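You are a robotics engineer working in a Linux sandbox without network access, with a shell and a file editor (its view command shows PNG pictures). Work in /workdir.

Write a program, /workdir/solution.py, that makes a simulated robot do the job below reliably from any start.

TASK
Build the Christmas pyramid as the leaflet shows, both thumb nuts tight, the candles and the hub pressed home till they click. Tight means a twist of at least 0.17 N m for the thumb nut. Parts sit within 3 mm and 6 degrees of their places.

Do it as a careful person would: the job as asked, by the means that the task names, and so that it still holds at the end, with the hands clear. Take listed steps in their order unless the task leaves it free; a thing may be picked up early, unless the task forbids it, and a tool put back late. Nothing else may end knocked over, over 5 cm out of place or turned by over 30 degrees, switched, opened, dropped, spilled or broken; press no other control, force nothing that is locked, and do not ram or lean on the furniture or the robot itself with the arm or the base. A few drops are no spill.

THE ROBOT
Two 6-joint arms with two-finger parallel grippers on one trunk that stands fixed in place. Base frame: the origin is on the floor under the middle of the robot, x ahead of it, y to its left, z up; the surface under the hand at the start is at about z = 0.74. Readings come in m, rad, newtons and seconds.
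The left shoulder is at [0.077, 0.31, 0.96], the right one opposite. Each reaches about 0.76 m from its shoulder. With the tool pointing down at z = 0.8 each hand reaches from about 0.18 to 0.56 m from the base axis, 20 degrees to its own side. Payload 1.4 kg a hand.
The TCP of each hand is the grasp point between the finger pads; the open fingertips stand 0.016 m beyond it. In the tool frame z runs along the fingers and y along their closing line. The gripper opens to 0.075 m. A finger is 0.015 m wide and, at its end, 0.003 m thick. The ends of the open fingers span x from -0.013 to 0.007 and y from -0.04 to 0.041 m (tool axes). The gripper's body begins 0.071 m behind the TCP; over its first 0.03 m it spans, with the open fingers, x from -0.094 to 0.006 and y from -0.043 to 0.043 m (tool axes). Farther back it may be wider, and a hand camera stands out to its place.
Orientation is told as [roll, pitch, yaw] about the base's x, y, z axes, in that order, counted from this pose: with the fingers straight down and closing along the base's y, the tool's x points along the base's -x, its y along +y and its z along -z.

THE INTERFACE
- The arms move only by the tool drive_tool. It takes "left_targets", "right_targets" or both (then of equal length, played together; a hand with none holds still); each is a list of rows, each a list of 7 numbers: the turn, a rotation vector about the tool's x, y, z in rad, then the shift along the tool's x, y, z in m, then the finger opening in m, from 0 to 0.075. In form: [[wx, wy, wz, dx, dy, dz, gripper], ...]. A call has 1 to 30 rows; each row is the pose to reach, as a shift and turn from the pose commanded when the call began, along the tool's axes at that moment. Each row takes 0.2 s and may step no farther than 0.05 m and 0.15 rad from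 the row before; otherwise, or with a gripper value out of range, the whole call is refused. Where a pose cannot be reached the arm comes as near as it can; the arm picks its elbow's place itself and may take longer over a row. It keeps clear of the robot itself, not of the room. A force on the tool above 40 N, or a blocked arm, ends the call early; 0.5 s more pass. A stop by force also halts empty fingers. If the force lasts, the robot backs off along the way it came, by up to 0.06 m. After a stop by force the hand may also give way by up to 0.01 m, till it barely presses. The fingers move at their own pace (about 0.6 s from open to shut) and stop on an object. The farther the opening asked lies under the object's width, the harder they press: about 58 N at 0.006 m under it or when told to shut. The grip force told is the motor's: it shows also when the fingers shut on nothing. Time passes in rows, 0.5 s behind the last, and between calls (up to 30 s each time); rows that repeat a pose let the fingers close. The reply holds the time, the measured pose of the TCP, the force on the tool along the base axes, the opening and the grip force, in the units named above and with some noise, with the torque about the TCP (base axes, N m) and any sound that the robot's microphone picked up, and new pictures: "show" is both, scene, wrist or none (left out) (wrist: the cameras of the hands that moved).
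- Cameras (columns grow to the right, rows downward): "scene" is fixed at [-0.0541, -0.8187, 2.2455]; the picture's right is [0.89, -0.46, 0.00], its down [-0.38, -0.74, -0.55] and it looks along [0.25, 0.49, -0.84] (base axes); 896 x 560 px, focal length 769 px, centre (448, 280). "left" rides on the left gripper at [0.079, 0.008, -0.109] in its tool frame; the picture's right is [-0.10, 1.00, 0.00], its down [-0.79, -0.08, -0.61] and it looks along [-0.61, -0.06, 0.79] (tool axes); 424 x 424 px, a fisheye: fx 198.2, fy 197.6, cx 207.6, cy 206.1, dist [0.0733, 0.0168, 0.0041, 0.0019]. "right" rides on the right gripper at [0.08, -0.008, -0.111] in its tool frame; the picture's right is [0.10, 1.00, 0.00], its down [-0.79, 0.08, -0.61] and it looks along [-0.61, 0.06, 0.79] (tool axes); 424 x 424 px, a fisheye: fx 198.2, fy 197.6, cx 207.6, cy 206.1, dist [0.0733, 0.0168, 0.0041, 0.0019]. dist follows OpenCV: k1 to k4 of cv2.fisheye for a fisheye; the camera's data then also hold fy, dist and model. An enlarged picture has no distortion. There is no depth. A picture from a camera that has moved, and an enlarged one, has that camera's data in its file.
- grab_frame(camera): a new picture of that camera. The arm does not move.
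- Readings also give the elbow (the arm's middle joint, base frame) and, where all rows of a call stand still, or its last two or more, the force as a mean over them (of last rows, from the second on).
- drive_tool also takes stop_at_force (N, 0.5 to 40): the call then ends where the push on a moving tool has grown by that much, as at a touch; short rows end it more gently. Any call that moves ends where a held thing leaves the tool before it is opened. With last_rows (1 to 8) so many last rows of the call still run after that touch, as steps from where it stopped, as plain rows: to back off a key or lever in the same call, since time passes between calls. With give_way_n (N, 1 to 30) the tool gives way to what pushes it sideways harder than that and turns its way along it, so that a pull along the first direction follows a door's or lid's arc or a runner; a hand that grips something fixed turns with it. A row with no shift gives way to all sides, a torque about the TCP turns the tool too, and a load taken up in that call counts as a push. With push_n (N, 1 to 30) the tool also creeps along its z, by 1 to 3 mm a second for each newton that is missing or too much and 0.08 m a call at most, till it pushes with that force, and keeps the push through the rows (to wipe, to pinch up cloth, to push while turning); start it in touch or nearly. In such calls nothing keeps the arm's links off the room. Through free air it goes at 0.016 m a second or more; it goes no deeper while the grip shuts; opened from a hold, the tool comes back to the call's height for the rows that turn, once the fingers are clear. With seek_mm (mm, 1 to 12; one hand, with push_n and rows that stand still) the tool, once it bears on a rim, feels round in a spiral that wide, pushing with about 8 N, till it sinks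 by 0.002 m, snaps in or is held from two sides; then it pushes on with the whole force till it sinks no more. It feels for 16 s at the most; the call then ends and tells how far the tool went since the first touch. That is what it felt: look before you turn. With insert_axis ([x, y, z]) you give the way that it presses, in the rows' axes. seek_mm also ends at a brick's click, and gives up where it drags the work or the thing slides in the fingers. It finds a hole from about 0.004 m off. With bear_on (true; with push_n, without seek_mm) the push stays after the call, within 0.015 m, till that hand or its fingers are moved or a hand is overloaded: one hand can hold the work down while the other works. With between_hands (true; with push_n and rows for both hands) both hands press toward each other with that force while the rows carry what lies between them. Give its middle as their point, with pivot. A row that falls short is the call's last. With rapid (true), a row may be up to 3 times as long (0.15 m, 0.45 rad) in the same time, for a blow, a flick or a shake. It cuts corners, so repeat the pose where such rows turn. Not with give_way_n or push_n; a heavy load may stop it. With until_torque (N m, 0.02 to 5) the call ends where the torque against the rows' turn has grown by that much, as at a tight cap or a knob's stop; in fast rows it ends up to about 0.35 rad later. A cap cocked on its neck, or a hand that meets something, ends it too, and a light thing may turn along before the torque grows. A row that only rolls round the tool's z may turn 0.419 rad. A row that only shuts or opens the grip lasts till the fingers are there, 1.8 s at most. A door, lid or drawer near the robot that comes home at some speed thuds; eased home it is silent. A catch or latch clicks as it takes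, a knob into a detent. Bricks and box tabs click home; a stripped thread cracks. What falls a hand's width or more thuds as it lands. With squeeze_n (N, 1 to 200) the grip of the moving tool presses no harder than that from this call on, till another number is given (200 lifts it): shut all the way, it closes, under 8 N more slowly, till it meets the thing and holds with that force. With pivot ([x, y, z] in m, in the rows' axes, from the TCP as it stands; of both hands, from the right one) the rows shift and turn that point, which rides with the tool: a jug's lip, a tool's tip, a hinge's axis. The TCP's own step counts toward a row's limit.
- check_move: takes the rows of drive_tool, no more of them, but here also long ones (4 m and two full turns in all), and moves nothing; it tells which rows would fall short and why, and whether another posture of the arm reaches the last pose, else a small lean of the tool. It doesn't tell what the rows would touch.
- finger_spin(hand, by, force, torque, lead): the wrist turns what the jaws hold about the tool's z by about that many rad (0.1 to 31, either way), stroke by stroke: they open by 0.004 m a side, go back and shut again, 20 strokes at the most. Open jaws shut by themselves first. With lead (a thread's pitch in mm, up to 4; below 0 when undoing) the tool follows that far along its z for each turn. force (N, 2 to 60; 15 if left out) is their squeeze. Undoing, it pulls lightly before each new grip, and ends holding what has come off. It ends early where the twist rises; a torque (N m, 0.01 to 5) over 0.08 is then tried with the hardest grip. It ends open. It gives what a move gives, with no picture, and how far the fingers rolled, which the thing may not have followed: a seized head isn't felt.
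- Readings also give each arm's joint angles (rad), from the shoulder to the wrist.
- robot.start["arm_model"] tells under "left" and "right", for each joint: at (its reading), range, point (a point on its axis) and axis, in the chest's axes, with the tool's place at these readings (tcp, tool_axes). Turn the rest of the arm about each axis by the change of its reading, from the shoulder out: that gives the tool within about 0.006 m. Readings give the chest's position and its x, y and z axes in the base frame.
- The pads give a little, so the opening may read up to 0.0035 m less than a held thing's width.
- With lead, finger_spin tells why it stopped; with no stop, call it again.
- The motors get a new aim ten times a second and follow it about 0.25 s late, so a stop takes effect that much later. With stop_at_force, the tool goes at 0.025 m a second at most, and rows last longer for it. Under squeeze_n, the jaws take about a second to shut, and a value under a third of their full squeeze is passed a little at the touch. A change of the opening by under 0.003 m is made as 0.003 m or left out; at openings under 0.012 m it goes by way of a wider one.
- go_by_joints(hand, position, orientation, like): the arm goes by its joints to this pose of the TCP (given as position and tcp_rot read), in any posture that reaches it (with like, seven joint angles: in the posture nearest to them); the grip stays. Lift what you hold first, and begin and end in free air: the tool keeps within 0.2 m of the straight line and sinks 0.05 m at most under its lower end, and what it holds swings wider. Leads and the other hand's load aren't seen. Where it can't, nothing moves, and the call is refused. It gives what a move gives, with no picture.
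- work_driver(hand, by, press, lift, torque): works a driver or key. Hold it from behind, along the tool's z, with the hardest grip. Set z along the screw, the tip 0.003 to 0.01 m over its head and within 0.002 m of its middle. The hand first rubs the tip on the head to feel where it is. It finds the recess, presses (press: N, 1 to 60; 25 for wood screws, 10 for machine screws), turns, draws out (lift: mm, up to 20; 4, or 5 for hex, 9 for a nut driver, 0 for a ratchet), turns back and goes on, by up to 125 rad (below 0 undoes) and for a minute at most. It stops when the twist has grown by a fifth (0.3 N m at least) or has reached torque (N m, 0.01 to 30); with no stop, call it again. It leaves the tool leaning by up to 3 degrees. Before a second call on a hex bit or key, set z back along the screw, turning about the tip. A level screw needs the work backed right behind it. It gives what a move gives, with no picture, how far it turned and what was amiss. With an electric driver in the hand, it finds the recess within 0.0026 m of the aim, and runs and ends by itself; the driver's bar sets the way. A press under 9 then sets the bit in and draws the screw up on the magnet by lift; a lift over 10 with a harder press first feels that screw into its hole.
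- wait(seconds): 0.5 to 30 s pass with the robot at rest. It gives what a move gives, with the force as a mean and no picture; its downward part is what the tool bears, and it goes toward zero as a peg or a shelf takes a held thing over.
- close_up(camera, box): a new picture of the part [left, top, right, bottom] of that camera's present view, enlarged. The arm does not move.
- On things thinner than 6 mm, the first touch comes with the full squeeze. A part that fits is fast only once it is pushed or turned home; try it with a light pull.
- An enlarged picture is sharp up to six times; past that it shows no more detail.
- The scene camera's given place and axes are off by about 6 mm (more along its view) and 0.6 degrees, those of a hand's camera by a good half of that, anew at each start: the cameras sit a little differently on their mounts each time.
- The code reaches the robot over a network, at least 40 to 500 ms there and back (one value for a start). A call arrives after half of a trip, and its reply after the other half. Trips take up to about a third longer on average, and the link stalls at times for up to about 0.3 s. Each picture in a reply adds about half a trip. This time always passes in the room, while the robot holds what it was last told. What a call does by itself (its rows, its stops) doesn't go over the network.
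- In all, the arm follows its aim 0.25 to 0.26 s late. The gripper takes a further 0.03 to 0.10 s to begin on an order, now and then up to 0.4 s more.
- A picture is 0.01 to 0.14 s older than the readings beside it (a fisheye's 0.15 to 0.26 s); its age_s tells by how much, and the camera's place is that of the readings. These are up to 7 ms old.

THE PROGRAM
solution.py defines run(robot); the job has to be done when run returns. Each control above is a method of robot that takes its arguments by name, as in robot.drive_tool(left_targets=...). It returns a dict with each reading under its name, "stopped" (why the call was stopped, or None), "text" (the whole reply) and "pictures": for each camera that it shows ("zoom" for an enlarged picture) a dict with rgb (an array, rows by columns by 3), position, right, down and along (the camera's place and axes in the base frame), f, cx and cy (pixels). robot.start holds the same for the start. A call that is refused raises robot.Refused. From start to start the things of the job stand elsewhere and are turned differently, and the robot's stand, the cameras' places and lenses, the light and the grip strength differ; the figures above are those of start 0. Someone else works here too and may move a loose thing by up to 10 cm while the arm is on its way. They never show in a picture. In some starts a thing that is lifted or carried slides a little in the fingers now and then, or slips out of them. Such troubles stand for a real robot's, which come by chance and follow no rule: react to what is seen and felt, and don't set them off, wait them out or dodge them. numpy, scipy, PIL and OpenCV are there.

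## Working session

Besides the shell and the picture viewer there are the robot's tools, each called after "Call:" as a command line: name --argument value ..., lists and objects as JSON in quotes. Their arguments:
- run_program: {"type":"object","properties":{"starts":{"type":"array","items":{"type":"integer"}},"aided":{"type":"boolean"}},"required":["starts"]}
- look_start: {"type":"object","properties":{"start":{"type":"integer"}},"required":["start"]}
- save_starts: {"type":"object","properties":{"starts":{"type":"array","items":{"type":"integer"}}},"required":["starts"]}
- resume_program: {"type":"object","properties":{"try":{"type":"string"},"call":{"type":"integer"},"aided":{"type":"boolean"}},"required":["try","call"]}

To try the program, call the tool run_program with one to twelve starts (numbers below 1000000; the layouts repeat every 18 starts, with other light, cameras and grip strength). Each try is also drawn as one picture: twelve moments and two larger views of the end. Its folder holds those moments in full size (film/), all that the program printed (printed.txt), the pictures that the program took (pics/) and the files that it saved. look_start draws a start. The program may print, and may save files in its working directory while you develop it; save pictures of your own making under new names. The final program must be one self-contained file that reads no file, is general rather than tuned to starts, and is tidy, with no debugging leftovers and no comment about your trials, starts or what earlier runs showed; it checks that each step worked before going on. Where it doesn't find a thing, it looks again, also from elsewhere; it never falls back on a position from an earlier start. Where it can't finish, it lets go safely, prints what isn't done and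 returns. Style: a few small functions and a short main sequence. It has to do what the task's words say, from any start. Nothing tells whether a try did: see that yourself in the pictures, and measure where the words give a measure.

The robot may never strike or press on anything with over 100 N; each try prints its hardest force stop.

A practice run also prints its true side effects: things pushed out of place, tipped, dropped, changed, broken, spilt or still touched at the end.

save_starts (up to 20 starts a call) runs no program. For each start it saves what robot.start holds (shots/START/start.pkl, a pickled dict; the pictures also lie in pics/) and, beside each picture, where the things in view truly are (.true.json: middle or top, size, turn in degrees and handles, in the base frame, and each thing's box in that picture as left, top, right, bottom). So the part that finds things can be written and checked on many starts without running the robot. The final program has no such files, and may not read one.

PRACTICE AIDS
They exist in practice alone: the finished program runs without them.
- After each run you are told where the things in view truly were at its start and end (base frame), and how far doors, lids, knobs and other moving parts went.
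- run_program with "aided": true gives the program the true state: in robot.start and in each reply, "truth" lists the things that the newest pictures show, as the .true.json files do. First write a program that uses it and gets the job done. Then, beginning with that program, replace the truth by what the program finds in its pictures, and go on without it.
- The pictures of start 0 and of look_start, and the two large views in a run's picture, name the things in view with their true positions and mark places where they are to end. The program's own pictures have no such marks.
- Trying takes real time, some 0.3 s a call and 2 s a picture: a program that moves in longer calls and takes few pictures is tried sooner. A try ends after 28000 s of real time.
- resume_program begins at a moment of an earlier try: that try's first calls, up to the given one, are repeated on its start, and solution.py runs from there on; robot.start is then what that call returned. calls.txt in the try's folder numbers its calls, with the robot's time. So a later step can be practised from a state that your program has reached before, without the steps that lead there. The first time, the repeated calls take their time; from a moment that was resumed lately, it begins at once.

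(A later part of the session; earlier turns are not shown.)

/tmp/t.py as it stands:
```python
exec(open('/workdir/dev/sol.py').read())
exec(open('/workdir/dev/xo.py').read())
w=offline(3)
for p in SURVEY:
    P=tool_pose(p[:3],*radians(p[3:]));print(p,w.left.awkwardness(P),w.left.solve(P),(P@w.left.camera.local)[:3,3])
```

```bash
cd /workdir/dev; cat p08_finder.py p09_plan.py
```

```text
# ---------------------------------------------------------------- finding things

FLAT = 'board', 'leaflet', 'base'
TELLING = dict(board=PINE, leaflet=PAPER, base=BEECH, turntable=FIR, hub=RED, column=RED, bar=WALNUT, nut=GOLD,
               candle=WAX, vane=BEECH)


def find_fingers(world, arm):
    """Learns how the camera sits on the hand."""
    for opening in (0.075, 0.02):
        arm.grip(opening)
        tips = np.vstack([apply(finger.pose, [0.016 * Z, -0.02 * Z]) for finger in arm.fingers])
        world.see(world.shoot(arm), arm.fingers)
        world.see(world.shoot(arm, tips), arm.fingers)


def render(view, solids):
    """For each pixel, on a coarser grid: the point that it shows, that point's material, and whether it is the table."""
    eye, grid = view.camera.pose, view.pixels()[2::4, 2::4] - 0.5
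    rays = view.rays(grid.reshape(-1, 2)) @ eye[:3, :3].T
    reach, material, number = cast(solids, eye[:3, 3], rays)
    layers = eye[:3, 3] + reach[:, None] * rays, material, number < 0
    return [layer.reshape(grid.shape[:2] + layer.shape[1:]) for layer in layers]


def widened(mask):
    return cv2.dilate(mask.astype('u1').repeat(4, 0).repeat(4, 1), np.ones((5, 5))) > 0


def survey(world, stray):
    """Pictures from all round, place by place. Each camera's pose stays in the filter, to be improved later."""
    stations = []
    for arm in world.arms:
        for place in SURVEY + stray * RANDOM.uniform(-1, 1, 6) * (0.02, 0.04, 0, 6, 6, 12):
            place = place * (1, arm.side, 1, arm.side, 1, arm.side)
            travel(world, arm, tool_pose(place[:3], *radians(place[3:])), 0.02, rest=2)
            eye = world.eyes[len(stations)]
            eye.put(np.eye(4), np.zeros(6), arm.camera)
            eye.attach(None)
            pictures = [world.robot.grab_frame(camera=arm.name)['pictures'][arm.name]]
            pictures += [world.robot.close_up(camera=arm.name, box=box)['pictures']['zoom'] for box in TILES]
            stations.append([View(picture, eye, arm.white) for picture in pictures])
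            for view in stations[-1]:
                view.free &= ~widened(~render(view, arm.solids())[2])
                view.tone = tone_of(view.smooth) - view.white
        park(world, arm)
    return stations


def table_rim(views):
    """The lines that bound the table top."""
    cells, votes = np.mgrid[0.1:1:0.005, -0.8:0.8:0.005, TABLE:1].reshape(3, -1).T, 0
    for view in views:
        index = view.index(view.project(apply(inv(view.camera.pose), cells)))
        votes += view.free[index] * (likeness(view.tone[index], TABLETOP) - 0.3)
    return ConvexHull(cells[votes > 0.8, :2]).equations


class Clue:
    """How much better each of some materials would explain each pixel of a view than the known things do."""

    def __init__(self, world, view, materials):
        self.view, self.eye = view, view.camera.pose
        points, paint, is_table = render(view, [part.solid for part in world.known()])
        explained = np.max([likeness(view.tone, known) * widened(paint == known) for known in np.unique(paint)], axis=0)
        usable = view.free & ~widened((is_table & (world.inside(points) < 0)) | (paint == PAPER))
        self.reach = norm(points - self.eye[:3, 3], axis=-1).astype('f4')
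        self.gains = usable[..., None] * np.log(np.dstack([likeness(view.tone, material) + 0.03 for material in materials])
                                                / (explained[..., None] + 0.03)).astype('f2')

    def gain(self, points, layers):
        local = apply(inv(self.eye), points)
        row, column = self.view.index(self.view.project(local))
        return self.gains[row, column, layers] * (norm(local, axis=-1) < self.reach[row // 4, column // 4] + 2 * MM)

    def suspects(self, layer, heights):
        """Points at some heights on rays through pixels that speak for a material."""
        gains = np.maximum(self.gains[..., layer].astype('f4'), 0).ravel() ** 2 + 1e-9
        pixels = self.view.pixels().reshape(-1, 2)[RANDOM.choice(len(gains), len(heights), p=gains / gains.sum())]
        rays = self.view.rays(pixels) @ self.eye[:3, :3].T
        return self.eye[:3, 3] + rays * ((heights - self.eye[2, 3]) / rays[:, 2])[:, None]


def frames(turns, shifts):
    poses = np.tile(np.eye(4), (len(turns), 1, 1))
    poses[:, :3, :3], poses[:, :3, 3] = Rotation.from_rotvec(turns).as_matrix(), shifts
    return poses


class Search:
    """Looks for things of one kind, by the tones of their faces in all pictures."""

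    def __init__(self, world, stations, kind):
        self.world, self.kind, self.shape, self.flat = world, kind, SHAPES[kind], kind in FLAT
        materials, layers = np.unique(self.shape.skin[:, 6].astype(int), return_inverse=True)
        self.skin, self.layer = np.c_[self.shape.skin[:, :6], layers], list(materials).index(TELLING[kind])
        self.telling = self.shape.cloud[layers == self.layer]
        self.stations = [[Clue(world, view, materials) for view in views[:1 if self.flat else 3]] for views in stations]

    def places(self):
        """Points that several pictures show in the thing's most telling material, the surest first."""
        top = self.telling[:, 2].max() if self.flat else 0.07
        clues = [clue for station in self.stations for clue in station]
        points = np.vstack([clue.suspects(self.layer, TABLE + RANDOM.uniform(0, top, 1500)) for clue in clues])
        points = points[self.world.inside(points) > 0]
        votes = sum(clue.gain(points + RANDOM.normal(0, MM, 3), self.layer).astype('f4') for clue in clues)
        points = points[np.argsort(-votes)[:(votes > 0).sum()]]
        while len(points):
            yield points[0]
            points = points[norm(points - points[0], axis=1) > max(0.5 * self.shape.radius, 0.02)]

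    def scores(self, poses, clues, count):
        skin = self.skin[RANDOM.permutation(len(self.skin))[:count]]
        turned, total = poses[:, :3, :3].swapaxes(1, 2), 0
        points, normals = skin[:, :3] @ turned + poses[:, None, :3, 3], skin[:, 3:6] @ turned
        for clue in clues:
            facing = np.einsum('pnj,pj->pn', normals, unit(clue.eye[:3, 3] - poses[:, :3, 3]))
            total += (clue.gain(points, skin[:, 6].astype(int)) * np.maximum(facing, 0)).mean(1)
        return total - 100 * np.maximum(TABLE - points[..., 2].min(1) - 2 * MM, 0)

    def pose_at(self, place):
        """The best pose that covers a point, and its score: many tries, of which the best are varied ever less."""
        clues = [max(station, key=lambda clue: (clue.view.holds(clue.view.project(apply(
            inv(clue.eye), place + 0.6 * self.shape.radius * BALL))).mean().round(1), clue.view.focal[0]))
                 for station in self.stations]
        clues = [clue for clue in clues if clue.view.holds(clue.view.project(apply(inv(clue.eye), place))) or self.flat]
        count, pivot = 300, shift(self.telling.mean(0))
        tilts = (RANDOM.random((4 * count, 1)) < 0.6 * (not self.flat)) * Rotation.random(4 * count, RANDOM).as_rotvec()
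        poses = (frames(np.outer(RANDOM.uniform(-pi, pi, 4 * count), Z), place)
                 @ frames(tilts, 0) @ frames(0 * tilts, -RANDOM.choice(self.telling, 4 * count)))
        levers = np.array([norm(np.cross(self.shape.cloud - pivot[:3, 3], axis), axis=1).mean() for axis in (X, Y, Z)])
        flips = Rotation.create_group('O').as_rotvec()
        for size in np.geomspace(0.12 * self.shape.radius + MM, 0.6 * MM, 12):
            if self.flat:
                poses[:, 2, 3] = TABLE
            scores = self.scores(poses, clues, 80 if len(poses) > count else 250)
            best = poses[np.argsort(-scores)[:count // 10]]
            turns = RANDOM.normal(0, size, (count, 3)) / levers
            flipped = RANDOM.random(count) < 0.25
            turns[flipped] += RANDOM.choice(flips, flipped.sum())
            changes = frames(turns * (Z if self.flat else 1), RANDOM.normal(0, size, (count, 3)))
            poses = np.vstack([best[:5], (best.repeat(10, 0) @ pivot @ changes @ inv(pivot))[:-5]])
        return scores.max(), best[0]


def confirm(world, stations, part):
    """Fits a part in the pictures that show it, the nearest first, and tells how well its outline matches them."""
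    views = [view for views in stations for view in views
             if view.holds(view.project(apply(inv(view.camera.pose), part.cloud[::20]))).mean() > 0.4]
    shares, counts = [0], [30]
    for view in sorted(views, key=lambda view: norm(view.camera.pose[:3, 3] - part.middle)):
        fit = Fit(world, part, view)
        if fit.share > GOOD_FIT + 0.05:
            fit.keep()
        shares.append(fit.share)
        counts.append(fit.count * view.focal[0] / 200)
    DEV['shares'] = np.array(shares[1:])  #DEV
    return np.average(shares, weights=counts)


def try_pose(world, stations, part, pose, wanted):
    """Takes it that a part lies at a pose if the pictures bear that out; else all stays as it was."""
    estimates, cov = world.belief.estimates(), world.belief.cov.copy()
    doubt = dict(board=spread((0.03, 0.03, 4), (15, 15, 0.2)), base=spread((0.03, 0.03, 6), (3, 3, 0.1)),
                 leaflet=spread((0.03, 1, 3), (10, 10, 0.2)), hub=spread((4, 4, 15), 2))
    part.put(pose, np.zeros(6))
    part.loosen(doubt.get(part.kind, spread(4, 2)), pose @ shift(part.shape.middle * (part.kind not in FLAT)))
    part.known = True
    match = confirm(world, stations, part)
    part.known = match > wanted
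    dev_log('try', part.kind, '%.2f' % match, part.middle * 1000, 'tilt %.0f' % degrees(np.arccos(part.pose[2, 2].clip(-1, 1))), DEV['shares'])  #DEV
    if not part.known:
        world.belief.step(estimates, np.zeros(len(cov)))
        world.belief.cov = cov
    return part.known


def find(world, stations, kind, wanted):
    missing = [part for part in world.all(kind) if not part.known]
    if missing:
        search = Search(world, stations, kind)
        guesses = [search.pose_at(place) for place in islice(search.places(), 2 * len(missing) + 2)]
        guesses.sort(key=lambda guess: -guess[0])
        for score, pose in guesses:
            dev_log('guess', kind, '%.2f' % score, apply(pose, search.shape.middle) * 1000, 'tilt %.0f' % degrees(np.arccos(pose[2, 2].clip(-1, 1))))  #DEV
            middles = [part.middle for part in world.all(kind) if part.known]
            is_new = all(norm(apply(pose, search.shape.middle) - middle) > 0.5 * search.shape.radius for middle in middles)
            if missing and is_new and score > max(0.5 * guesses[0][0], 0) and try_pose(world, stations, missing[0], pose, wanted):
                missing.pop(0)


def take_stock(world):
    """Looks all round till every thing is found, from other places each time."""
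    for attempt in range(3):
        stations = survey(world, world.rim is not None)
        for kind in KIT:
            if kind in FLAT:
                world.rim = table_rim([views[0] for views in stations])
            for wanted in (0.75, 0.7, 0.65):
                find(world, stations, kind, wanted)
        if all(part.known for part in world.parts):
            return


# ---------------------------------------------------------------- grasps

SPINS = [turn(Z * k * pi / 12) for k in range(24)]
FLIPS = [np.eye(4), turn(Z * pi), turn(X * pi), turn(Y * pi)]
SYMMETRIES = dict(base=FLIPS[:1], turntable=SPINS, candle=SPINS, nut=SPINS, hub=SPINS, vane=FLIPS[:1], bar=FLIPS,
                  column=[flip @ spin for flip in FLIPS[::2] for spin in SPINS])

# Where each part may be pinched: x and z on it, how far the fingertips pass that point, its width there, a cost.
PINCHES = dict(base=[(62, 25, 5, 22, 0), (-62, 25, 5, 22, 0)],
               turntable=[(0, 82, 14, 6, 0), (0, 122, 9, 6, 0.5)],
               candle=[(0, 38, 11, 11.8, 0), (0, 38, 3.5, 11.8, 0.3), (0, 12, 3.5, 11.8, 1)],
               column=[(0, 36, 11, 20, 0), (0, 36, 6, 20, 0.2), (0, 0, 6, 18, 0.6)],
               bar=[(0, 0, 2.5, 24, 0), (0, 0, 1, 24, 0.2), (31, 0, 2.5, 24, 0.4), (50, 0, 2, 24, 0.8)],
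               nut=[(0, 13, 5, 24.6, 0), (0, 13, 3.5, 24.6, 0.3)],
               hub=[(0, 29, 9, 14, 0), (0, 9, 5, 54, 0.6)],
               vane=[(9, 9, 6, 8.7, 0), (9, 9, 3.5, 8.7, 0.2), (26, 8, 4, 8.7, 1), (0, -6, 4, 5.6, 1)])
CLEAR = dict(base=30, turntable=76, candle=48, column=34, bar=60, nut=34, hub=42, vane=36)


class Grasp:
    """A pose of the tool in a part's frame."""

    def __init__(self, kind, pose, width, depth, cost):
        self.kind, self.pose, self.width, self.depth, self.cost = kind, pose, width, depth, cost
        self.clear = CLEAR[kind] * MM
        self.wide, self.ajar = round(width + 0.014, 4), round(width + 0.009, 4)

    def turned(self, symmetry):
        return Grasp(self.kind, symmetry @ self.pose, self.width, self.depth, self.cost)


@cache
def grasps(kind):
    """All pinches of a part in which nothing but the pads touches it, the best first."""
    found, yaws = [], dict(vane=(0, 180), base=range(0, 360, 30), bar=(0, 180)).get(kind, (0,))
    hand = np.vstack([finger_shape(1).done().cloud, palm_shape(1).done().cloud])
    tree = cKDTree(hand)
    for (x, z, depth, width, cost), pitch, yaw in product(PINCHES[kind], radians(range(-180, 180, 15)), radians(yaws)):
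        pose = tool_pose((x * MM, 0, z * MM), 0, pitch, yaw) @ shift((depth - 16) * MM * Z)
        cloud = apply(inv(pose), SHAPES[kind].cloud)
        cloud[:, 1] = np.abs(cloud[:, 1]) - width * MM / 2
        beside = cloud[(cloud[:, 1] > MM) | (cloud[:, 2] < -0.055)]
        if not len(beside) or tree.query(beside, distance_upper_bound=0.01)[0].min() > 2.5 * MM:
            found.append(Grasp(kind, pose, width * MM, depth * MM, cost + min(abs(pitch), 1.2)))
    return sorted(found, key=lambda grasp: grasp.cost)


def backed(pose, distance):
    return pose @ shift(-distance * Z)


def raised(pose, height):
    return shift(height * Z) @ pose


def easiest(room, poses, opening, clear, rise):
    """Of some tool poses, the cost and number of the best one that the hand can back away from and rise from."""
    poses = np.array(poses)
    ways = np.array([poses, raised(poses, rise), backed(poses, 0.015), backed(poses, clear)])
    costs = np.max([room.arm.awkwardness(way) for way in ways], axis=0)
    for k in np.argsort(costs)[:np.isfinite(costs).sum()]:
        if all(room.gap(pose, opening) > 0 for pose in ways[:, k]):
            return costs[k], k
    return np.inf, None


def pick_cost(room, part, grasp):
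    """The cost of taking a part from where it lies, and the grasp turned as suits best."""
    turned = [grasp.turned(symmetry) for symmetry in SYMMETRIES[part.kind]]
    cost, k = easiest(room, [part.pose @ option.pose for option in turned], grasp.wide, grasp.clear, 0.03)
    return cost, turned[k or 0]


def put_cost(room, step, grasp):
    """The cost of putting a part held so in a seat, and its best pose there on the host."""
    goals = step.goals()
    cost, k = easiest(room, step.host.pose @ goals @ grasp.pose, grasp.ajar, grasp.clear, step.rise)
    return cost + grasp.cost, goals[k or 0]


def plan_pick(world, part, step):
    """The arm and grasp for a part: best of all one that also serves to put it in its seat."""
    best = np.inf, None, None
    for arm in sorted(world.arms, key=lambda arm: -arm.side * part.middle[1]):
        room, without = Room(world, arm, []), Room(world, arm, [], part)
        for grasp in grasps(part.kind):
            if grasp.cost < best[0]:
                cost, turned = pick_cost(room, part, grasp)
                if cost + grasp.cost < best[0]:
                    cost += min(put_cost(without, step, turned)[0], 10 + grasp.cost)
                    best = min(best, (cost, arm, turned), key=lambda option: option[0])
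    if best[1] is None:
        raise Trouble(f'no hand can take the {part.kind} where it lies')
    dev_log('plan', part.kind, best[1].name, '%.2f' % best[0], dev_fmt(best[2].pose))  #DEV
    return best[1:]
```

```bash
cd /workdir/dev; cat p10_work.py; cat devtools.py x4.py x8.py xo.py xf.py build.py; cat /tmp/f/t.py
```

```text
# ---------------------------------------------------------------- picking and putting

class Step:
    """A step of the leaflet: the seats of one kind of part on its host, and how deep their holes are (mm)."""

    def __init__(self, world, kind, host, seats, depth, clicks=False, spindle=None):
        self.parts, self.kind, self.host, self.seats = world.all(kind), kind, host, seats
        self.depth, self.clicks, self.spindle = depth * MM, clicks, spindle
        self.rise = self.depth + (0.044 if spindle else 0.016)

    def goals(self):
        """Every pose on the host that the next part may take."""
        taken = [part.local[:3, 3] for part in self.parts if part.fitted]
        return np.array([seat @ symmetry for seat in self.seats for symmetry in SYMMETRIES[self.kind]
                         if all(norm(seat[:3, 3] - place) > 9 * MM for place in taken)])

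    def mouths(self, goal):
        """Where the part's origin is when it meets each of its holes or pins, as points on some body."""
        mouth = self.host, goal[:3, 3] + self.depth * Z
        return [(self.spindle, 0.139 * Z)] * bool(self.spindle) + [mouth] * bool(self.depth)


def look(world, arm, part):
    """Takes an enlarged picture of a part and of the work near it; fails if the part is not where it should be."""
    near = norm((part.middle - world.base.middle)[:2]) < 0.12
    parts = [other for other in world.parts if near and other.fitted and other is not part] + [part]
    points = np.vstack([other.cloud[::7] for other in parts])
    view = world.shoot(arm, points[norm(points - part.middle, axis=1) < part.shape.radius + 0.06])
    found = world.see(view, parts)
    if part not in found and not (part.fitted and found):
        raise Trouble(f'the {part.kind} is not seen where it should be')
    return part in found


def settle_in_pads(part, grasp):
    """Where a part comes to lie in the tool's frame when the pads close on it."""
    pinch = apply(part.local @ grasp.pose, (0.016 - grasp.depth) * Z)
    if part.kind in ('vane', 'bar'):
        straighten = swing((part.local @ grasp.pose)[:3, 1], Y)
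    else:
        straighten = swing(part.local[:3, 2], part.local[:3, 2] * (1, 0, 1))
    part.local = shift(-pinch[1] * Y) @ turn(straighten, pinch) @ part.local
    part.loosen(spread((1, 1, 1.5), (0.5, 0.3, 0.5)), part.parent.pose @ shift(pinch))


def reach_round(world, arm, part, grasp):
    """Brings the open fingers round a part, by sight."""
    arm.grasp = grasp
    travel(world, arm, backed(part.pose @ grasp.pose, grasp.clear), grasp.wide)
    for distance in (0.014, 0):
        look(world, arm, part)
        arm.slide(backed(part.pose @ grasp.pose, distance), pace=7 * MM)
    dev_log('grasp error', dev_fmt(inv(part.pose @ grasp.pose) @ arm.pose))  #DEV


def close_on(world, arm, part, grasp):
    park(world, arm.twin)
    reach_round(world, arm, part, grasp)
    arm.grip(0, squeeze_n=40)
    if abs(arm.width - grasp.width + MM) > 3.5 * MM:
        raise Trouble(f'the {part.kind} is not in the fingers')


def take(arm, part):
    part.attach(arm.hand)
    settle_in_pads(part, arm.grasp)
    arm.held, arm.clicked, part.fitted = part, False, False


def pick(world, arm, part, grasp):
    close_on(world, arm, part, grasp)
    take(arm, part)
    arm.slide(raised(arm.pose, 0.03), pace=7 * MM)
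    look(world, arm, part)
    dev_log('in hand', dev_fmt(part.local @ grasp.pose))  #DEV


def let_go(arm, parent=None):
    """Opens the fingers and backs the hand away."""
    if arm.held:
        arm.held.attach(parent)
    arm.held = None
    arm.grip(arm.grasp.ajar)
    arm.slide(backed(arm.pose, arm.grasp.clear), pace=8 * MM)


def as_held(arm):
    grasp = arm.grasp
    return Grasp(grasp.kind, inv(arm.held.local), grasp.width, grasp.depth, grasp.cost)


def find_mouth(world, arm, attitude, body, point):
    """Lowers the held part lightly on a hole, aiming anew by sight, till it goes in."""
    part = arm.held

    def over(height):
        return frame(attitude()[:3, :3], apply(body.pose, point) + stray + height * MM * Z) @ inv(part.local)

    def sunk():
        return (apply(body.pose, point)[2] - part.pose[2, 3]) / MM

    for attempt in range(12):
        stray = np.r_[RANDOM.standard_normal(2), 0] * min(0.25 * max(attempt - 1, 0), 1.2) * MM
        arm.slide(over(5), pace=5 * MM, free=False)
        look(world, arm, part)
        dev_log('hover', (part.pose[:3, 3] - apply(body.pose, point)) * 1000)  #DEV
        arm.slide(over(2.5), over(-8), pace=2.6 * MM, free=False)
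        dev_log('PECK', part.kind, attempt, (part.pose[:3, 3] - apply(body.pose, point)) * 1000)  #DEV
        if 1 < sunk() < 5:
            arm.bear(3, part.pose[:3, 3])
            look(world, arm, part)
            dev_log('  nudged', (part.pose[:3, 3] - apply(body.pose, point)) * 1000)  #DEV
        if sunk() > 4:
            return
    raise Trouble(f'the {part.kind} does not go in')


def lower_home(world, arm, step, goal):
    """Lowers the held part, which is in its hole, on to its seat, and presses it till it clicks if it should."""
    part = arm.held
    for height in (0.012, -0.002):
        if (part.pose - step.host.pose @ goal)[2, 3] > max(height + 3 * MM, MM):
            arm.slide(raised(step.host.pose @ goal @ inv(part.local), height), pace=6 * MM, free=False)
            look(world, arm, part)
            dev_log('lowered', dev_fmt(inv(step.host.pose @ goal) @ part.pose))  #DEV
    for force in (20, 27, 34):
        if step.clicks and not arm.clicked:
            arm.bear(force, part.pose[:3, 3])
            arm.bear(0, part.pose[:3, 3])
            look(world, arm, part)
            dev_log('pressed', force, arm.clicked, dev_fmt(inv(step.host.pose @ goal) @ part.pose))  #DEV


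def put(world, arm, step):
    part, (cost, goal) = arm.held, put_cost(Room(world, arm), step, as_held(arm))
    if cost == np.inf:
        raise Trouble(f'the {part.kind} cannot be put in its place as it is held')
    dev_log('put', part.kind, '%.2f' % cost, (step.host.pose @ goal @ inv(part.local))[:3, :3].T.ravel())  #DEV
    travel(world, arm, raised(step.host.pose @ goal @ inv(part.local), step.rise))
    look(world, arm, part)
    for body, point in step.mouths(goal):
        find_mouth(world, arm, lambda: step.host.pose @ goal, body, point)
    lower_home(world, arm, step, goal)
    let_go(arm, step.host)
    part.loosen(spread(1, (0.5, 0.5, 1)))
    part.fitted = True
    seen = look(world, arm, part)
    dev_log('LEFT', part.kind, dev_fmt(inv(goal) @ part.local), seen, arm.clicked)  #DEV
    part.tie(step.host.pose @ goal, spread((1.2, 1.2, 2 if part.kind in ('vane', 'bar') else 90), 0.5), step.host)


def clear_spot(world):
    """A free place on the table where each hand can get straight over the rod on its side."""
    base = world.base
    nearest = np.mean([board.middle[0] for board in world.all('board')]) - 0.095
    spots = np.array(list(product(np.arange(max(nearest, 0.33), 0.56, 0.004), np.arange(-0.12, 0.12, 0.004))))
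    others = [part for part in world.known() if part is not base]
    ways = np.linspace(spots, base.middle[:2], 6)[:-2]
    room = cKDTree(np.vstack([part.cloud[:, :2] for part in others])).query(ways)[0].min(0)
    elbow_room = cKDTree([part.middle[:2] for part in others]).query(spots)[0]
    reach = norm(np.abs(spots) - (0.06, -0.238), axis=1)
    cost = (np.maximum(reach, 0.4) + 0.1 * norm(spots - (0.36, -0.02), axis=1)
            + 0.3 * np.maximum(0.18 - elbow_room, 0) + 9 * np.maximum(0.088 - room, 0))
    return frame(rotation(Z * pi * (base.pose[0, 0] < 0)), (*spots[cost.argmin()], TABLE))


def bring_base(world):
    """Slides the base by a candle cup to where both hands can work on it."""
    base, spot = world.base, clear_spot(world)
    for _ in range(3):
        if stride(base.pose, spot, 0.012, 0.12) > 1:
            arm, grasp = plan_pick(world, base, Step(world, 'base', world.table, [spot], 0))
            close_on(world, arm, base, grasp)
            way = np.array([blend(base.pose, spot, share) for share in (0, 0.25, 0.5, 0.75, 1)])
            arm.slide(*raised(way @ inv(base.pose) @ arm.pose, MM), pace=8 * MM, free=False)
            base.put(spot, spread((0.05, 0.05, 8), (6, 6, 0.1)))
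            let_go(arm)
            look(world, arm, base)
            dev_log('BASE', dev_fmt(inv(spot) @ base.pose), base.pose[:3, 3] * 1000)  #DEV
    base.fitted = True


# ---------------------------------------------------------------- the nuts

TWIST = 0.24


def spin_poses(arm, nut):
    """Tool poses straight over a nut, in the order of the longest stroke that the arm can make there."""
    heading = np.arctan2(*(nut.middle - arm.linkage.shoulder)[1::-1])
    poses = np.array([tool_pose(apply(nut.pose, 0.0245 * Z), yaw=yaw) for yaw in heading + np.arange(2.2, -2.2, -0.13)])
    gaps = np.flatnonzero(np.r_[True, arm.awkwardness(poses) == np.inf, True])
    longest = np.diff(gaps).argmax()
    return poses[gaps[longest]:gaps[longest + 1] - 1]


def steady_frame(world, arm, nut):
    """Forks the fingers round the end of the cross bar that is far from a nut, so that the pyramid cannot swing."""
    bar = world.all('bar')[0]
    end = turn(-Z * np.sign(nut.local[1, 3]) * pi / 2)
    room = Room(world, arm, spin_poses(arm.twin, nut)[::3])
    for depth in (0.04, 0.048, 0.055, 0.062):
        forks = [inv(bar.local) @ end @ tool_pose((depth, 0, 0.107), 0, *angles) @ shift(-0.005 * Z)
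                 for lean in radians(range(45, 85, 5)) for angles in ((lean, 0), (-lean, pi))]
        k = easiest(room, bar.pose @ forks, 0.048, 0.055, 0)[1]
        if k is not None:
            break
    else:
        raise Trouble('the pyramid cannot be steadied')
    dev_log('hold', depth, (bar.pose @ forks[k])[:3, :3].T.ravel())  #DEV
    park(world, arm.twin)
    reach_round(world, arm, bar, Grasp('bar', forks[k], 0.034, 0, 0))
    arm.grip(0.028)


def grip_nut(world, arm, nut, home):
    """Grips a nut with the wrist wound back; tells the joints for the stroke that is to follow."""
    nut.loosen(spread(0.1, (0.1, 0.1, 1)))
    world.base.unsettle(0.5)
    look(world, arm, nut)
    poses = spin_poses(arm, nut)
    arm.slide(poses[0], pace=6 * MM, free=False)
    arm.grip(0, squeeze_n=60)
    if abs(arm.width - 0.024) > 3 * MM:
        raise Trouble('the nut is not in the fingers')
    poses[:, :3, 3] += np.linspace(0 * Z, np.clip(home - nut.middle, -3 * MM, 3 * MM) * (1, 1, 0), len(poses)) - MM * Z
    return arm.solve(poses[1:])


def tighten(world, arm, nut):
    """Turns a nut, in ever shorter steps, till the twist has grown well beyond that of its free run."""
    readings, twists, home = [0.08], [0, 0], nut.middle
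    for _ in range(24):
        stroke = rest = grip_nut(world, arm, nut, home)
        while len(rest):
            steps, rest = np.split(rest, [1 if twists[-1] > 0.1 else 6])
            arm.follow(steps, free=False)
            readings.append(arm.torque)
            twists.append(arm.torque - min(np.median(readings), 0.11))
            dev_log('TW', len(steps), '%.2f' % twists[-1], arm.lead * 1000)  #DEV
            if min(twists[-2:]) > TWIST:
                return
        arm.grip(arm.grasp.wide)
        arm.follow(stroke[::-1])
    raise Trouble('the nut does not get tight')


def screw_on(world, nut):
    arm = world.left if nut.middle[1] > world.base.middle[1] else world.right
    arm.grasp = grasps('nut')[0]
    steady_frame(world, arm.twin, nut)
    travel(world, arm, raised(spin_poses(arm, nut)[0], 0.025), arm.grasp.wide)
    look(world, arm, nut)
    arm.slide(raised(spin_poses(arm, nut)[0], 0.008), pace=6 * MM)
    tighten(world, arm, nut)
    let_go(arm)
    let_go(arm.twin)
    world.base.unsettle()
    look(world, arm, nut)


# ======== dev tools
import pickle,time,json
np.set_printoptions(precision=2,suppress=True,linewidth=170)
KIND={'pyramid base':'base','turntable':'turntable','column':'column','battery candle':'candle','cross bar':'bar','thumb nut':'nut','vane hub':'hub','vane':'vane'}
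def dev_truth(s):
    T={}
    for c in['scene','left','right']:
        for t in json.load(open(f'/workdir/shots/{s%18}/pics/000_{c}.true.json'))['things']: T[(t['name'],tuple(t['centre']))]=t
    return list(T.values())
def dev_poses(s):
    T=dev_truth(s);out=[]
    for t in T:
        if t['tilt']==0 and t['name'] in KIND:
            k=KIND[t['name']];R=rotation(Z*radians(t['yaw']+30*(k=='turntable')+90*(k=='base')));P=frame(R,t['centre']-R@SHAPES[k].middle)
            if k=='vane': P[2,3]=.756
            out.append((k,P))
    col=sorted([t for t in T if t['name']=='column'],key=lambda t:t['centre'][0]);R=rotation(Z*radians(col[0]['yaw']+90))
    out.append(('board',frame(R,np.r_[col[0]['centre'][:2],.74]-R@[.042,-.06,0])))
    V=[t for t in T if t['name']=='vane'];yaws=[t['yaw'] for t in V];y=max(yaws,key=yaws.count);R=rotation(Z*radians(y+90))
    P=np.array([t['centre'] for t in V if t['yaw']==y])@R;out.append(('board',frame(R,R@np.array([P[:,0].max()-.030,P[:,1].min()+.051,.74]))))
    return out
def dev_draw(view,solids,shown=None,z=1):
    im=cv2.resize(view.rgb,None,fx=z,fy=z,interpolation=cv2.INTER_CUBIC).copy()
    for sh,p in (solids if shown is None else shown):
        for u in Outline(view,sh,p,solids).pixels: cv2.circle(im,tuple(int(v) for v in np.round(((u+.5)*z-.5)*16)),13,(0,0,255),-1,cv2.LINE_AA,4)
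    return im[...,::-1]
def dev_fmt(p):
    t=twist_of(p);return '(%.1f %.1f %.1f mm | %.1f %.1f %.1f deg)'%(*t[3:]*1000,*degrees(t[:3]))
DEV=dict(t=0,n=0,fits=[],f=None,call=0)
def dev_log(*a):
    if DEV['f'] is None: DEV['f']=open('dev.log','w')
    print('%.0f'%DEV['t'],*a,file=DEV['f'],flush=True)
def dev_call(arm,poses,options,r):
    DEV['t']=r['t'];P=tool_pose(r[arm.name+'_position'],*r[arm.name+'_tcp_rot'])
    extra=[l for l in r['text'].split('\n') if not l.startswith(('t:','left_','right_','chest','left joints','right joints'))]
    DEV.get('quiet') or dev_log('  drive',arm.name[0],len(poses),{k:(np.round(v,2).tolist()) for k,v in options.items()} or '','at',P[:3,3]*1000,'aim-at',(poses[-1]-P)[:3,3]*1000,'F',r[arm.name+'_force'],'w %.1f'%(r[arm.name+'_gripper_width']*1000),r[arm.name+'_gripper_force'],*(['OTHER',np.array(r[o+'_position'])*1000,r[o+'_force']] if DEV.get('both') and (o:='left' if arm.name=='right' else 'right') else []),r['stopped'] or '',*extra)
def dev_fit(w,f):
    if f.count:
        cam=f.outline.view.camera
        old=f.part.pose,cam.pose;w.belief.step(f.before,f.change);now=f.part.pose,cam.pose;w.belief.step(f.before,0*f.change)
        d=inv(inv(old[1])@old[0])@inv(now[1])@now[0]
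        DEV['fits'].append('%s %.2f/%d s%.1f d%.1f/%.1f'%(f.part.kind[:4],f.share,f.count,f.surprise,norm(d[:3,3])*1000,degrees(norm(rotvec(d)))))
def dev_views(w,view,parts,found):
    S=w.solids();DEV['n']+=1
    cv2.imwrite('v%03d.jpg'%DEV['n'],dev_draw(view,S,[p.solid for p in parts]),[1,88]);dev_log('see v%03d'%DEV['n'],' | '.join(DEV['fits']));DEV['fits']=[]
    with open('views.pkl','ab') as f:
        pickle.dump(dict(n=DEV['n'],png=cv2.imencode('.png',view.rgb)[1],focal=view.focal,centre=view.centre,bend=view.bend,white=view.white,cam=view.camera.pose,
            parts=[(p.kind,p.pose,p in found) for p in w.known()],hands=[(a.side,a.pose,[g.pose for g in a.fingers]) for a in w.arms]),f)
def dev_start(): return int(os.getcwd().split('start')[-1].split('_')[0])
def dev_seed(w,s):
    for k,P in dev_poses(s):
        p=[p for p in w.all(k) if not p.known][0];p.known=True
        p.put(P,spread((.02,.02,1) if k in('board','base') else (.7,.7,1),(1,1,.1 if k in('board','base') else .5)))
class Counter:
    def __init__(s,robot): s.robot=robot;s.start=robot.start;s.Refused=robot.Refused
    def __getattr__(s,k):
        if k.startswith('__'): raise AttributeError(k)
        f=getattr(s.robot,k)
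        def g(**a):
            r=f(**a);DEV['call']+=1
            if 'truth' in r and r['truth']: DEV['truth']=r['truth']
            return r
        return g
def dev_save(w,tag=''):
    import copy
    rb=w.robot;w.robot=w.left.robot=w.right.robot=None
    sh=[(p,p.shape) for p in w.parts]
    for p,_ in sh: p.shape=None
    def enc(o): return (type(o).__name__,id(o))
    import io
    class P(pickle.Pickler):
        def reducer_override(s,o):
            if isinstance(o,type) and globals().get(o.__name__) is o and o.__module__==__name__: return (eval,("__import__('builtins').DEVG[%r]"%o.__name__,))
            return NotImplemented
    P(open('w%04d.pkl'%DEV['call'],'wb')).dump((w,DEV['call'],DEV['n']))
    for p,s in sh: p.shape=s
    w.robot=w.left.robot=w.right.robot=rb;dev_log('SAVED call',DEV['call'],tag)
def dev_load(path,robot):
    import builtins;builtins.DEVG=globals()
    w,DEV['call'],DEV['n']=pickle.load(open(path,'rb'))
    for p in w.parts: p.shape=SHAPES[p.kind]
    w.robot=w.left.robot=w.right.robot=robot;w.left.twin,w.right.twin=w.right,w.left;w.left.clicked=w.right.clicked=False;return w
OLD_SURVEY=[((.36,.25,.99),0,-20,0),((.33,.25,.98),0,0,-60),((.38,.08,.99),0,-25,-35),((.50,.22,.98),15,-30,-20),((.36,.3,.98),-10,-5,45)]
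def old_survey(w,arm):
    s=arm.side
    for k,(p,r,pi_,y) in enumerate(OLD_SURVEY):
        travel(w,arm,tool_pose(np.array(p)*(1,s,1),radians(r*s),radians(pi_),radians(y*s)),.075 if k==0 else .02)
        w.see(w.shoot(arm),w.known()[:3]+arm.fingers+w.known()[3:])
        if k<2: w.see(w.shoot(arm,np.vstack([apply(f.pose,[[0,0,.016],[0,0,-.02]]) for f in arm.fingers])),arm.fingers)
    park(w,arm)
def make_steps(w):
    base,tt,hub=w.base,w.all('turntable')[0],w.all('hub')[0];at=lambda *p: shift(np.array(p)*MM)
    return [Step(w,'turntable',base,[at(0,0,18)],10),Step(w,'candle',base,[at(y,0,18.5) for y in(62,-62)],10.2,True),
      Step(w,'column',base,[at(0,x,58.6) for x in(62,-62)],108.4),Step(w,'bar',base,[at(0,0,106.6)@turn(Z*pi/2)],22.4,spindle=tt),
      Step(w,'nut',base,[at(0,x,117.6) for x in(62,-62)],6.4),Step(w,'hub',tt,[at(0,0,122)],12,True),
      Step(w,'vane',hub,[turn(Z*k*pi/3)@at(19,0,17.2) for k in range(6)],11)]
def run(robot): pass
exec(open('/workdir/dev/x4.py').read().split('def run')[0])
class Recorder(Counter):
    def __getattr__(s,k):
        g=Counter.__getattr__(s,k)
        def h(**a):
            r=g(**a);s.__dict__.setdefault('log',[]).append((k,a,r));return r
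        return h
def do(w,step,part):
    arm,grasp=plan_pick(w,part,step);pick(w,arm,part,grasp);put(w,arm,step)
def run(robot):
    s=dev_start();t0=time.time()
    if s not in(3,10):
        rb=Recorder(robot);w=World(rb)
        for arm in w.arms: park(w,arm);find_fingers(w,arm)
        survey(w,0);pickle.dump((robot.start,rb.log),open('replies.pkl','wb'));print('real',time.time()-t0);return
    w=World(Counter(robot));dev_seed(w,s)
    for arm in w.arms: park(w,arm)
    for arm in w.arms: old_survey(w,arm)
    dev_save(w,'survey');bring_base(w);dev_save(w,'base')
    for step in make_steps(w):
        for part in sorted(step.parts,key=lambda p:norm(p.middle-w.base.middle)):
            do(w,step,part);dev_save(w,step.kind)
            if step.kind=='nut': screw_on(w,part);dev_save(w,'tight')
            dev_log('REAL %.0f'%(time.time()-t0),time.process_time())
    for arm in w.arms: park(w,arm)
exec(open('/workdir/dev/x4.py').read().split('def run')[0])
def offline(s):
    class R: pass
    r=R();r.start=pickle.load(open(f'/workdir/shots/{s}/start.pkl','rb'));w=World(r);dev_seed(w,s);return w
def base_step(w):
    return Step(w,'base',Body(w.belief,np.eye(4),np.zeros(6)),[clear_spot(w)],0)
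exec(open('/workdir/dev/sol.py').read().split('\ndef run(')[0])
import glob
class Fake:
    def __init__(s,path): s.start,s.log=pickle.load(open(path,'rb'));s.i=0;s.log+=[[e for e in s.log if 'right_targets' in e[1]][0]]*3
    def __getattr__(s,k):
        def f(**a):
            while s.log[s.i][0]!=k: s.i+=1
            s.i+=1;return s.log[s.i-1][2]
        return f
def replay(s):
    DEV['quiet']=1
    w=World(Fake(sorted(glob.glob(f'/workdir/runs/*_start{s}/replies.pkl'))[-1]))
    for arm in w.arms: park(w,arm);find_fingers(w,arm)
    return w,survey(w,0)
def compare(w,s):
    T=[t for t in dev_truth(s) if t['name'] in KIND];out=[]
    P=[p for p in w.known() if p.kind in KIND.values()]
    for t in T:
        c=[p for p in P if p.kind==KIND[t['name']]]
        if not c: out.append('%s MISSING'%t['name']);continue
        p=min(c,key=lambda p:norm(p.middle-t['centre']));d=(p.middle-t['centre'])*1000
        out.append((p.kind,d,degrees(np.arccos(np.clip(p.pose[2,2],-1,1))),t['tilt'],degrees(np.arctan2(p.pose[1,0],p.pose[0,0])),t['yaw']))
    return out
def sheet(w,stations,idx,name='/tmp/m.png',cols=4):
    V=[v for s in stations for v in s];S=[p.solid for p in w.known()]
    ims=[dev_draw(V[i],S) for i in idx];cv2.imwrite(name,np.vstack([np.hstack(ims[k:k+cols]) for k in range(0,len(ims),cols)]))
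def stock(w,S):
    for kind in KIT:
        t=time.time()
        if kind in FLAT: w.rim=table_rim([x[0] for x in S])
        for wanted in (.75,.7,.65): find(w,S,kind,wanted)
        dev_log('TIME',kind,'%.1f'%(time.time()-t))
def report(w,s):
    C=compare(w,s);m=np.median([c[1] for c in C if type(c)!=str],axis=0);print('start',s,'offset',m,'unknown',[p.kind for p in w.parts if not p.known])
    for c in C:
        if type(c)==str or norm(c[1]-m)>4 or (abs(c[2]-c[3])>5 and not (c[0] in('bar','column') and abs(180-c[2]-c[3])<5)): print('   ',c if type(c)==str else (c[0],c[1]-m,*np.round(c[2:])))
import glob,sys,re
src=''.join(open(f).read() for f in sorted(glob.glob('/workdir/dev/p[0-9][0-9]_*.py')))
if 'final' in sys.argv:
    src=''.join(l for l in src.splitlines(True) if not l.rstrip().endswith('#DEV'))
else:
    src+=open('/workdir/dev/devtools.py').read()
    for a in sys.argv[1:]: src+='\n'+open(f'/workdir/dev/{a}').read()
open('/workdir/dev/sol.py','w').write(src)
exec(open('/workdir/dev/xf.py').read())
import sys
for s in map(int,sys.argv[1:]):
    t=time.time();w,S=replay(s);stock(w,S);report(w,s);print(time.time()-t)
sheet(w,S,[0,6,7,8,18,24,25,26,27,28,29,30])
```

```bash
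cd /workdir/dev; export PYTHONPATH=$PYTHONPATH:/workdir/dev; python3 build.py x8.py && cp sol.py ../solution.py; ls -la ../runs/030*/replies.pkl; df -h /workdir | tail -1; du -sh ../runs
```

```text
-rw-r--r-- 1 agent agent 26398580 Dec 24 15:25 ../runs/030_start0/replies.pkl
-rw-r--r-- 1 agent agent 26398400 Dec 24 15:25 ../runs/030_start1/replies.pkl
-rw-r--r-- 1 agent agent 26398929 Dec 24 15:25 ../runs/030_start2/replies.pkl
-rw-r--r-- 1 agent agent 26398287 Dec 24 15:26 ../runs/030_start4/replies.pkl
-rw-r--r-- 1 agent agent 26398852 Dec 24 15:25 ../runs/030_start5/replies.pkl
-rw-r--r-- 1 agent agent 26398443 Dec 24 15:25 ../runs/030_start7/replies.pkl
/dev/vda        252G  3.1G   79G   4% /
1.5G	../runs
```

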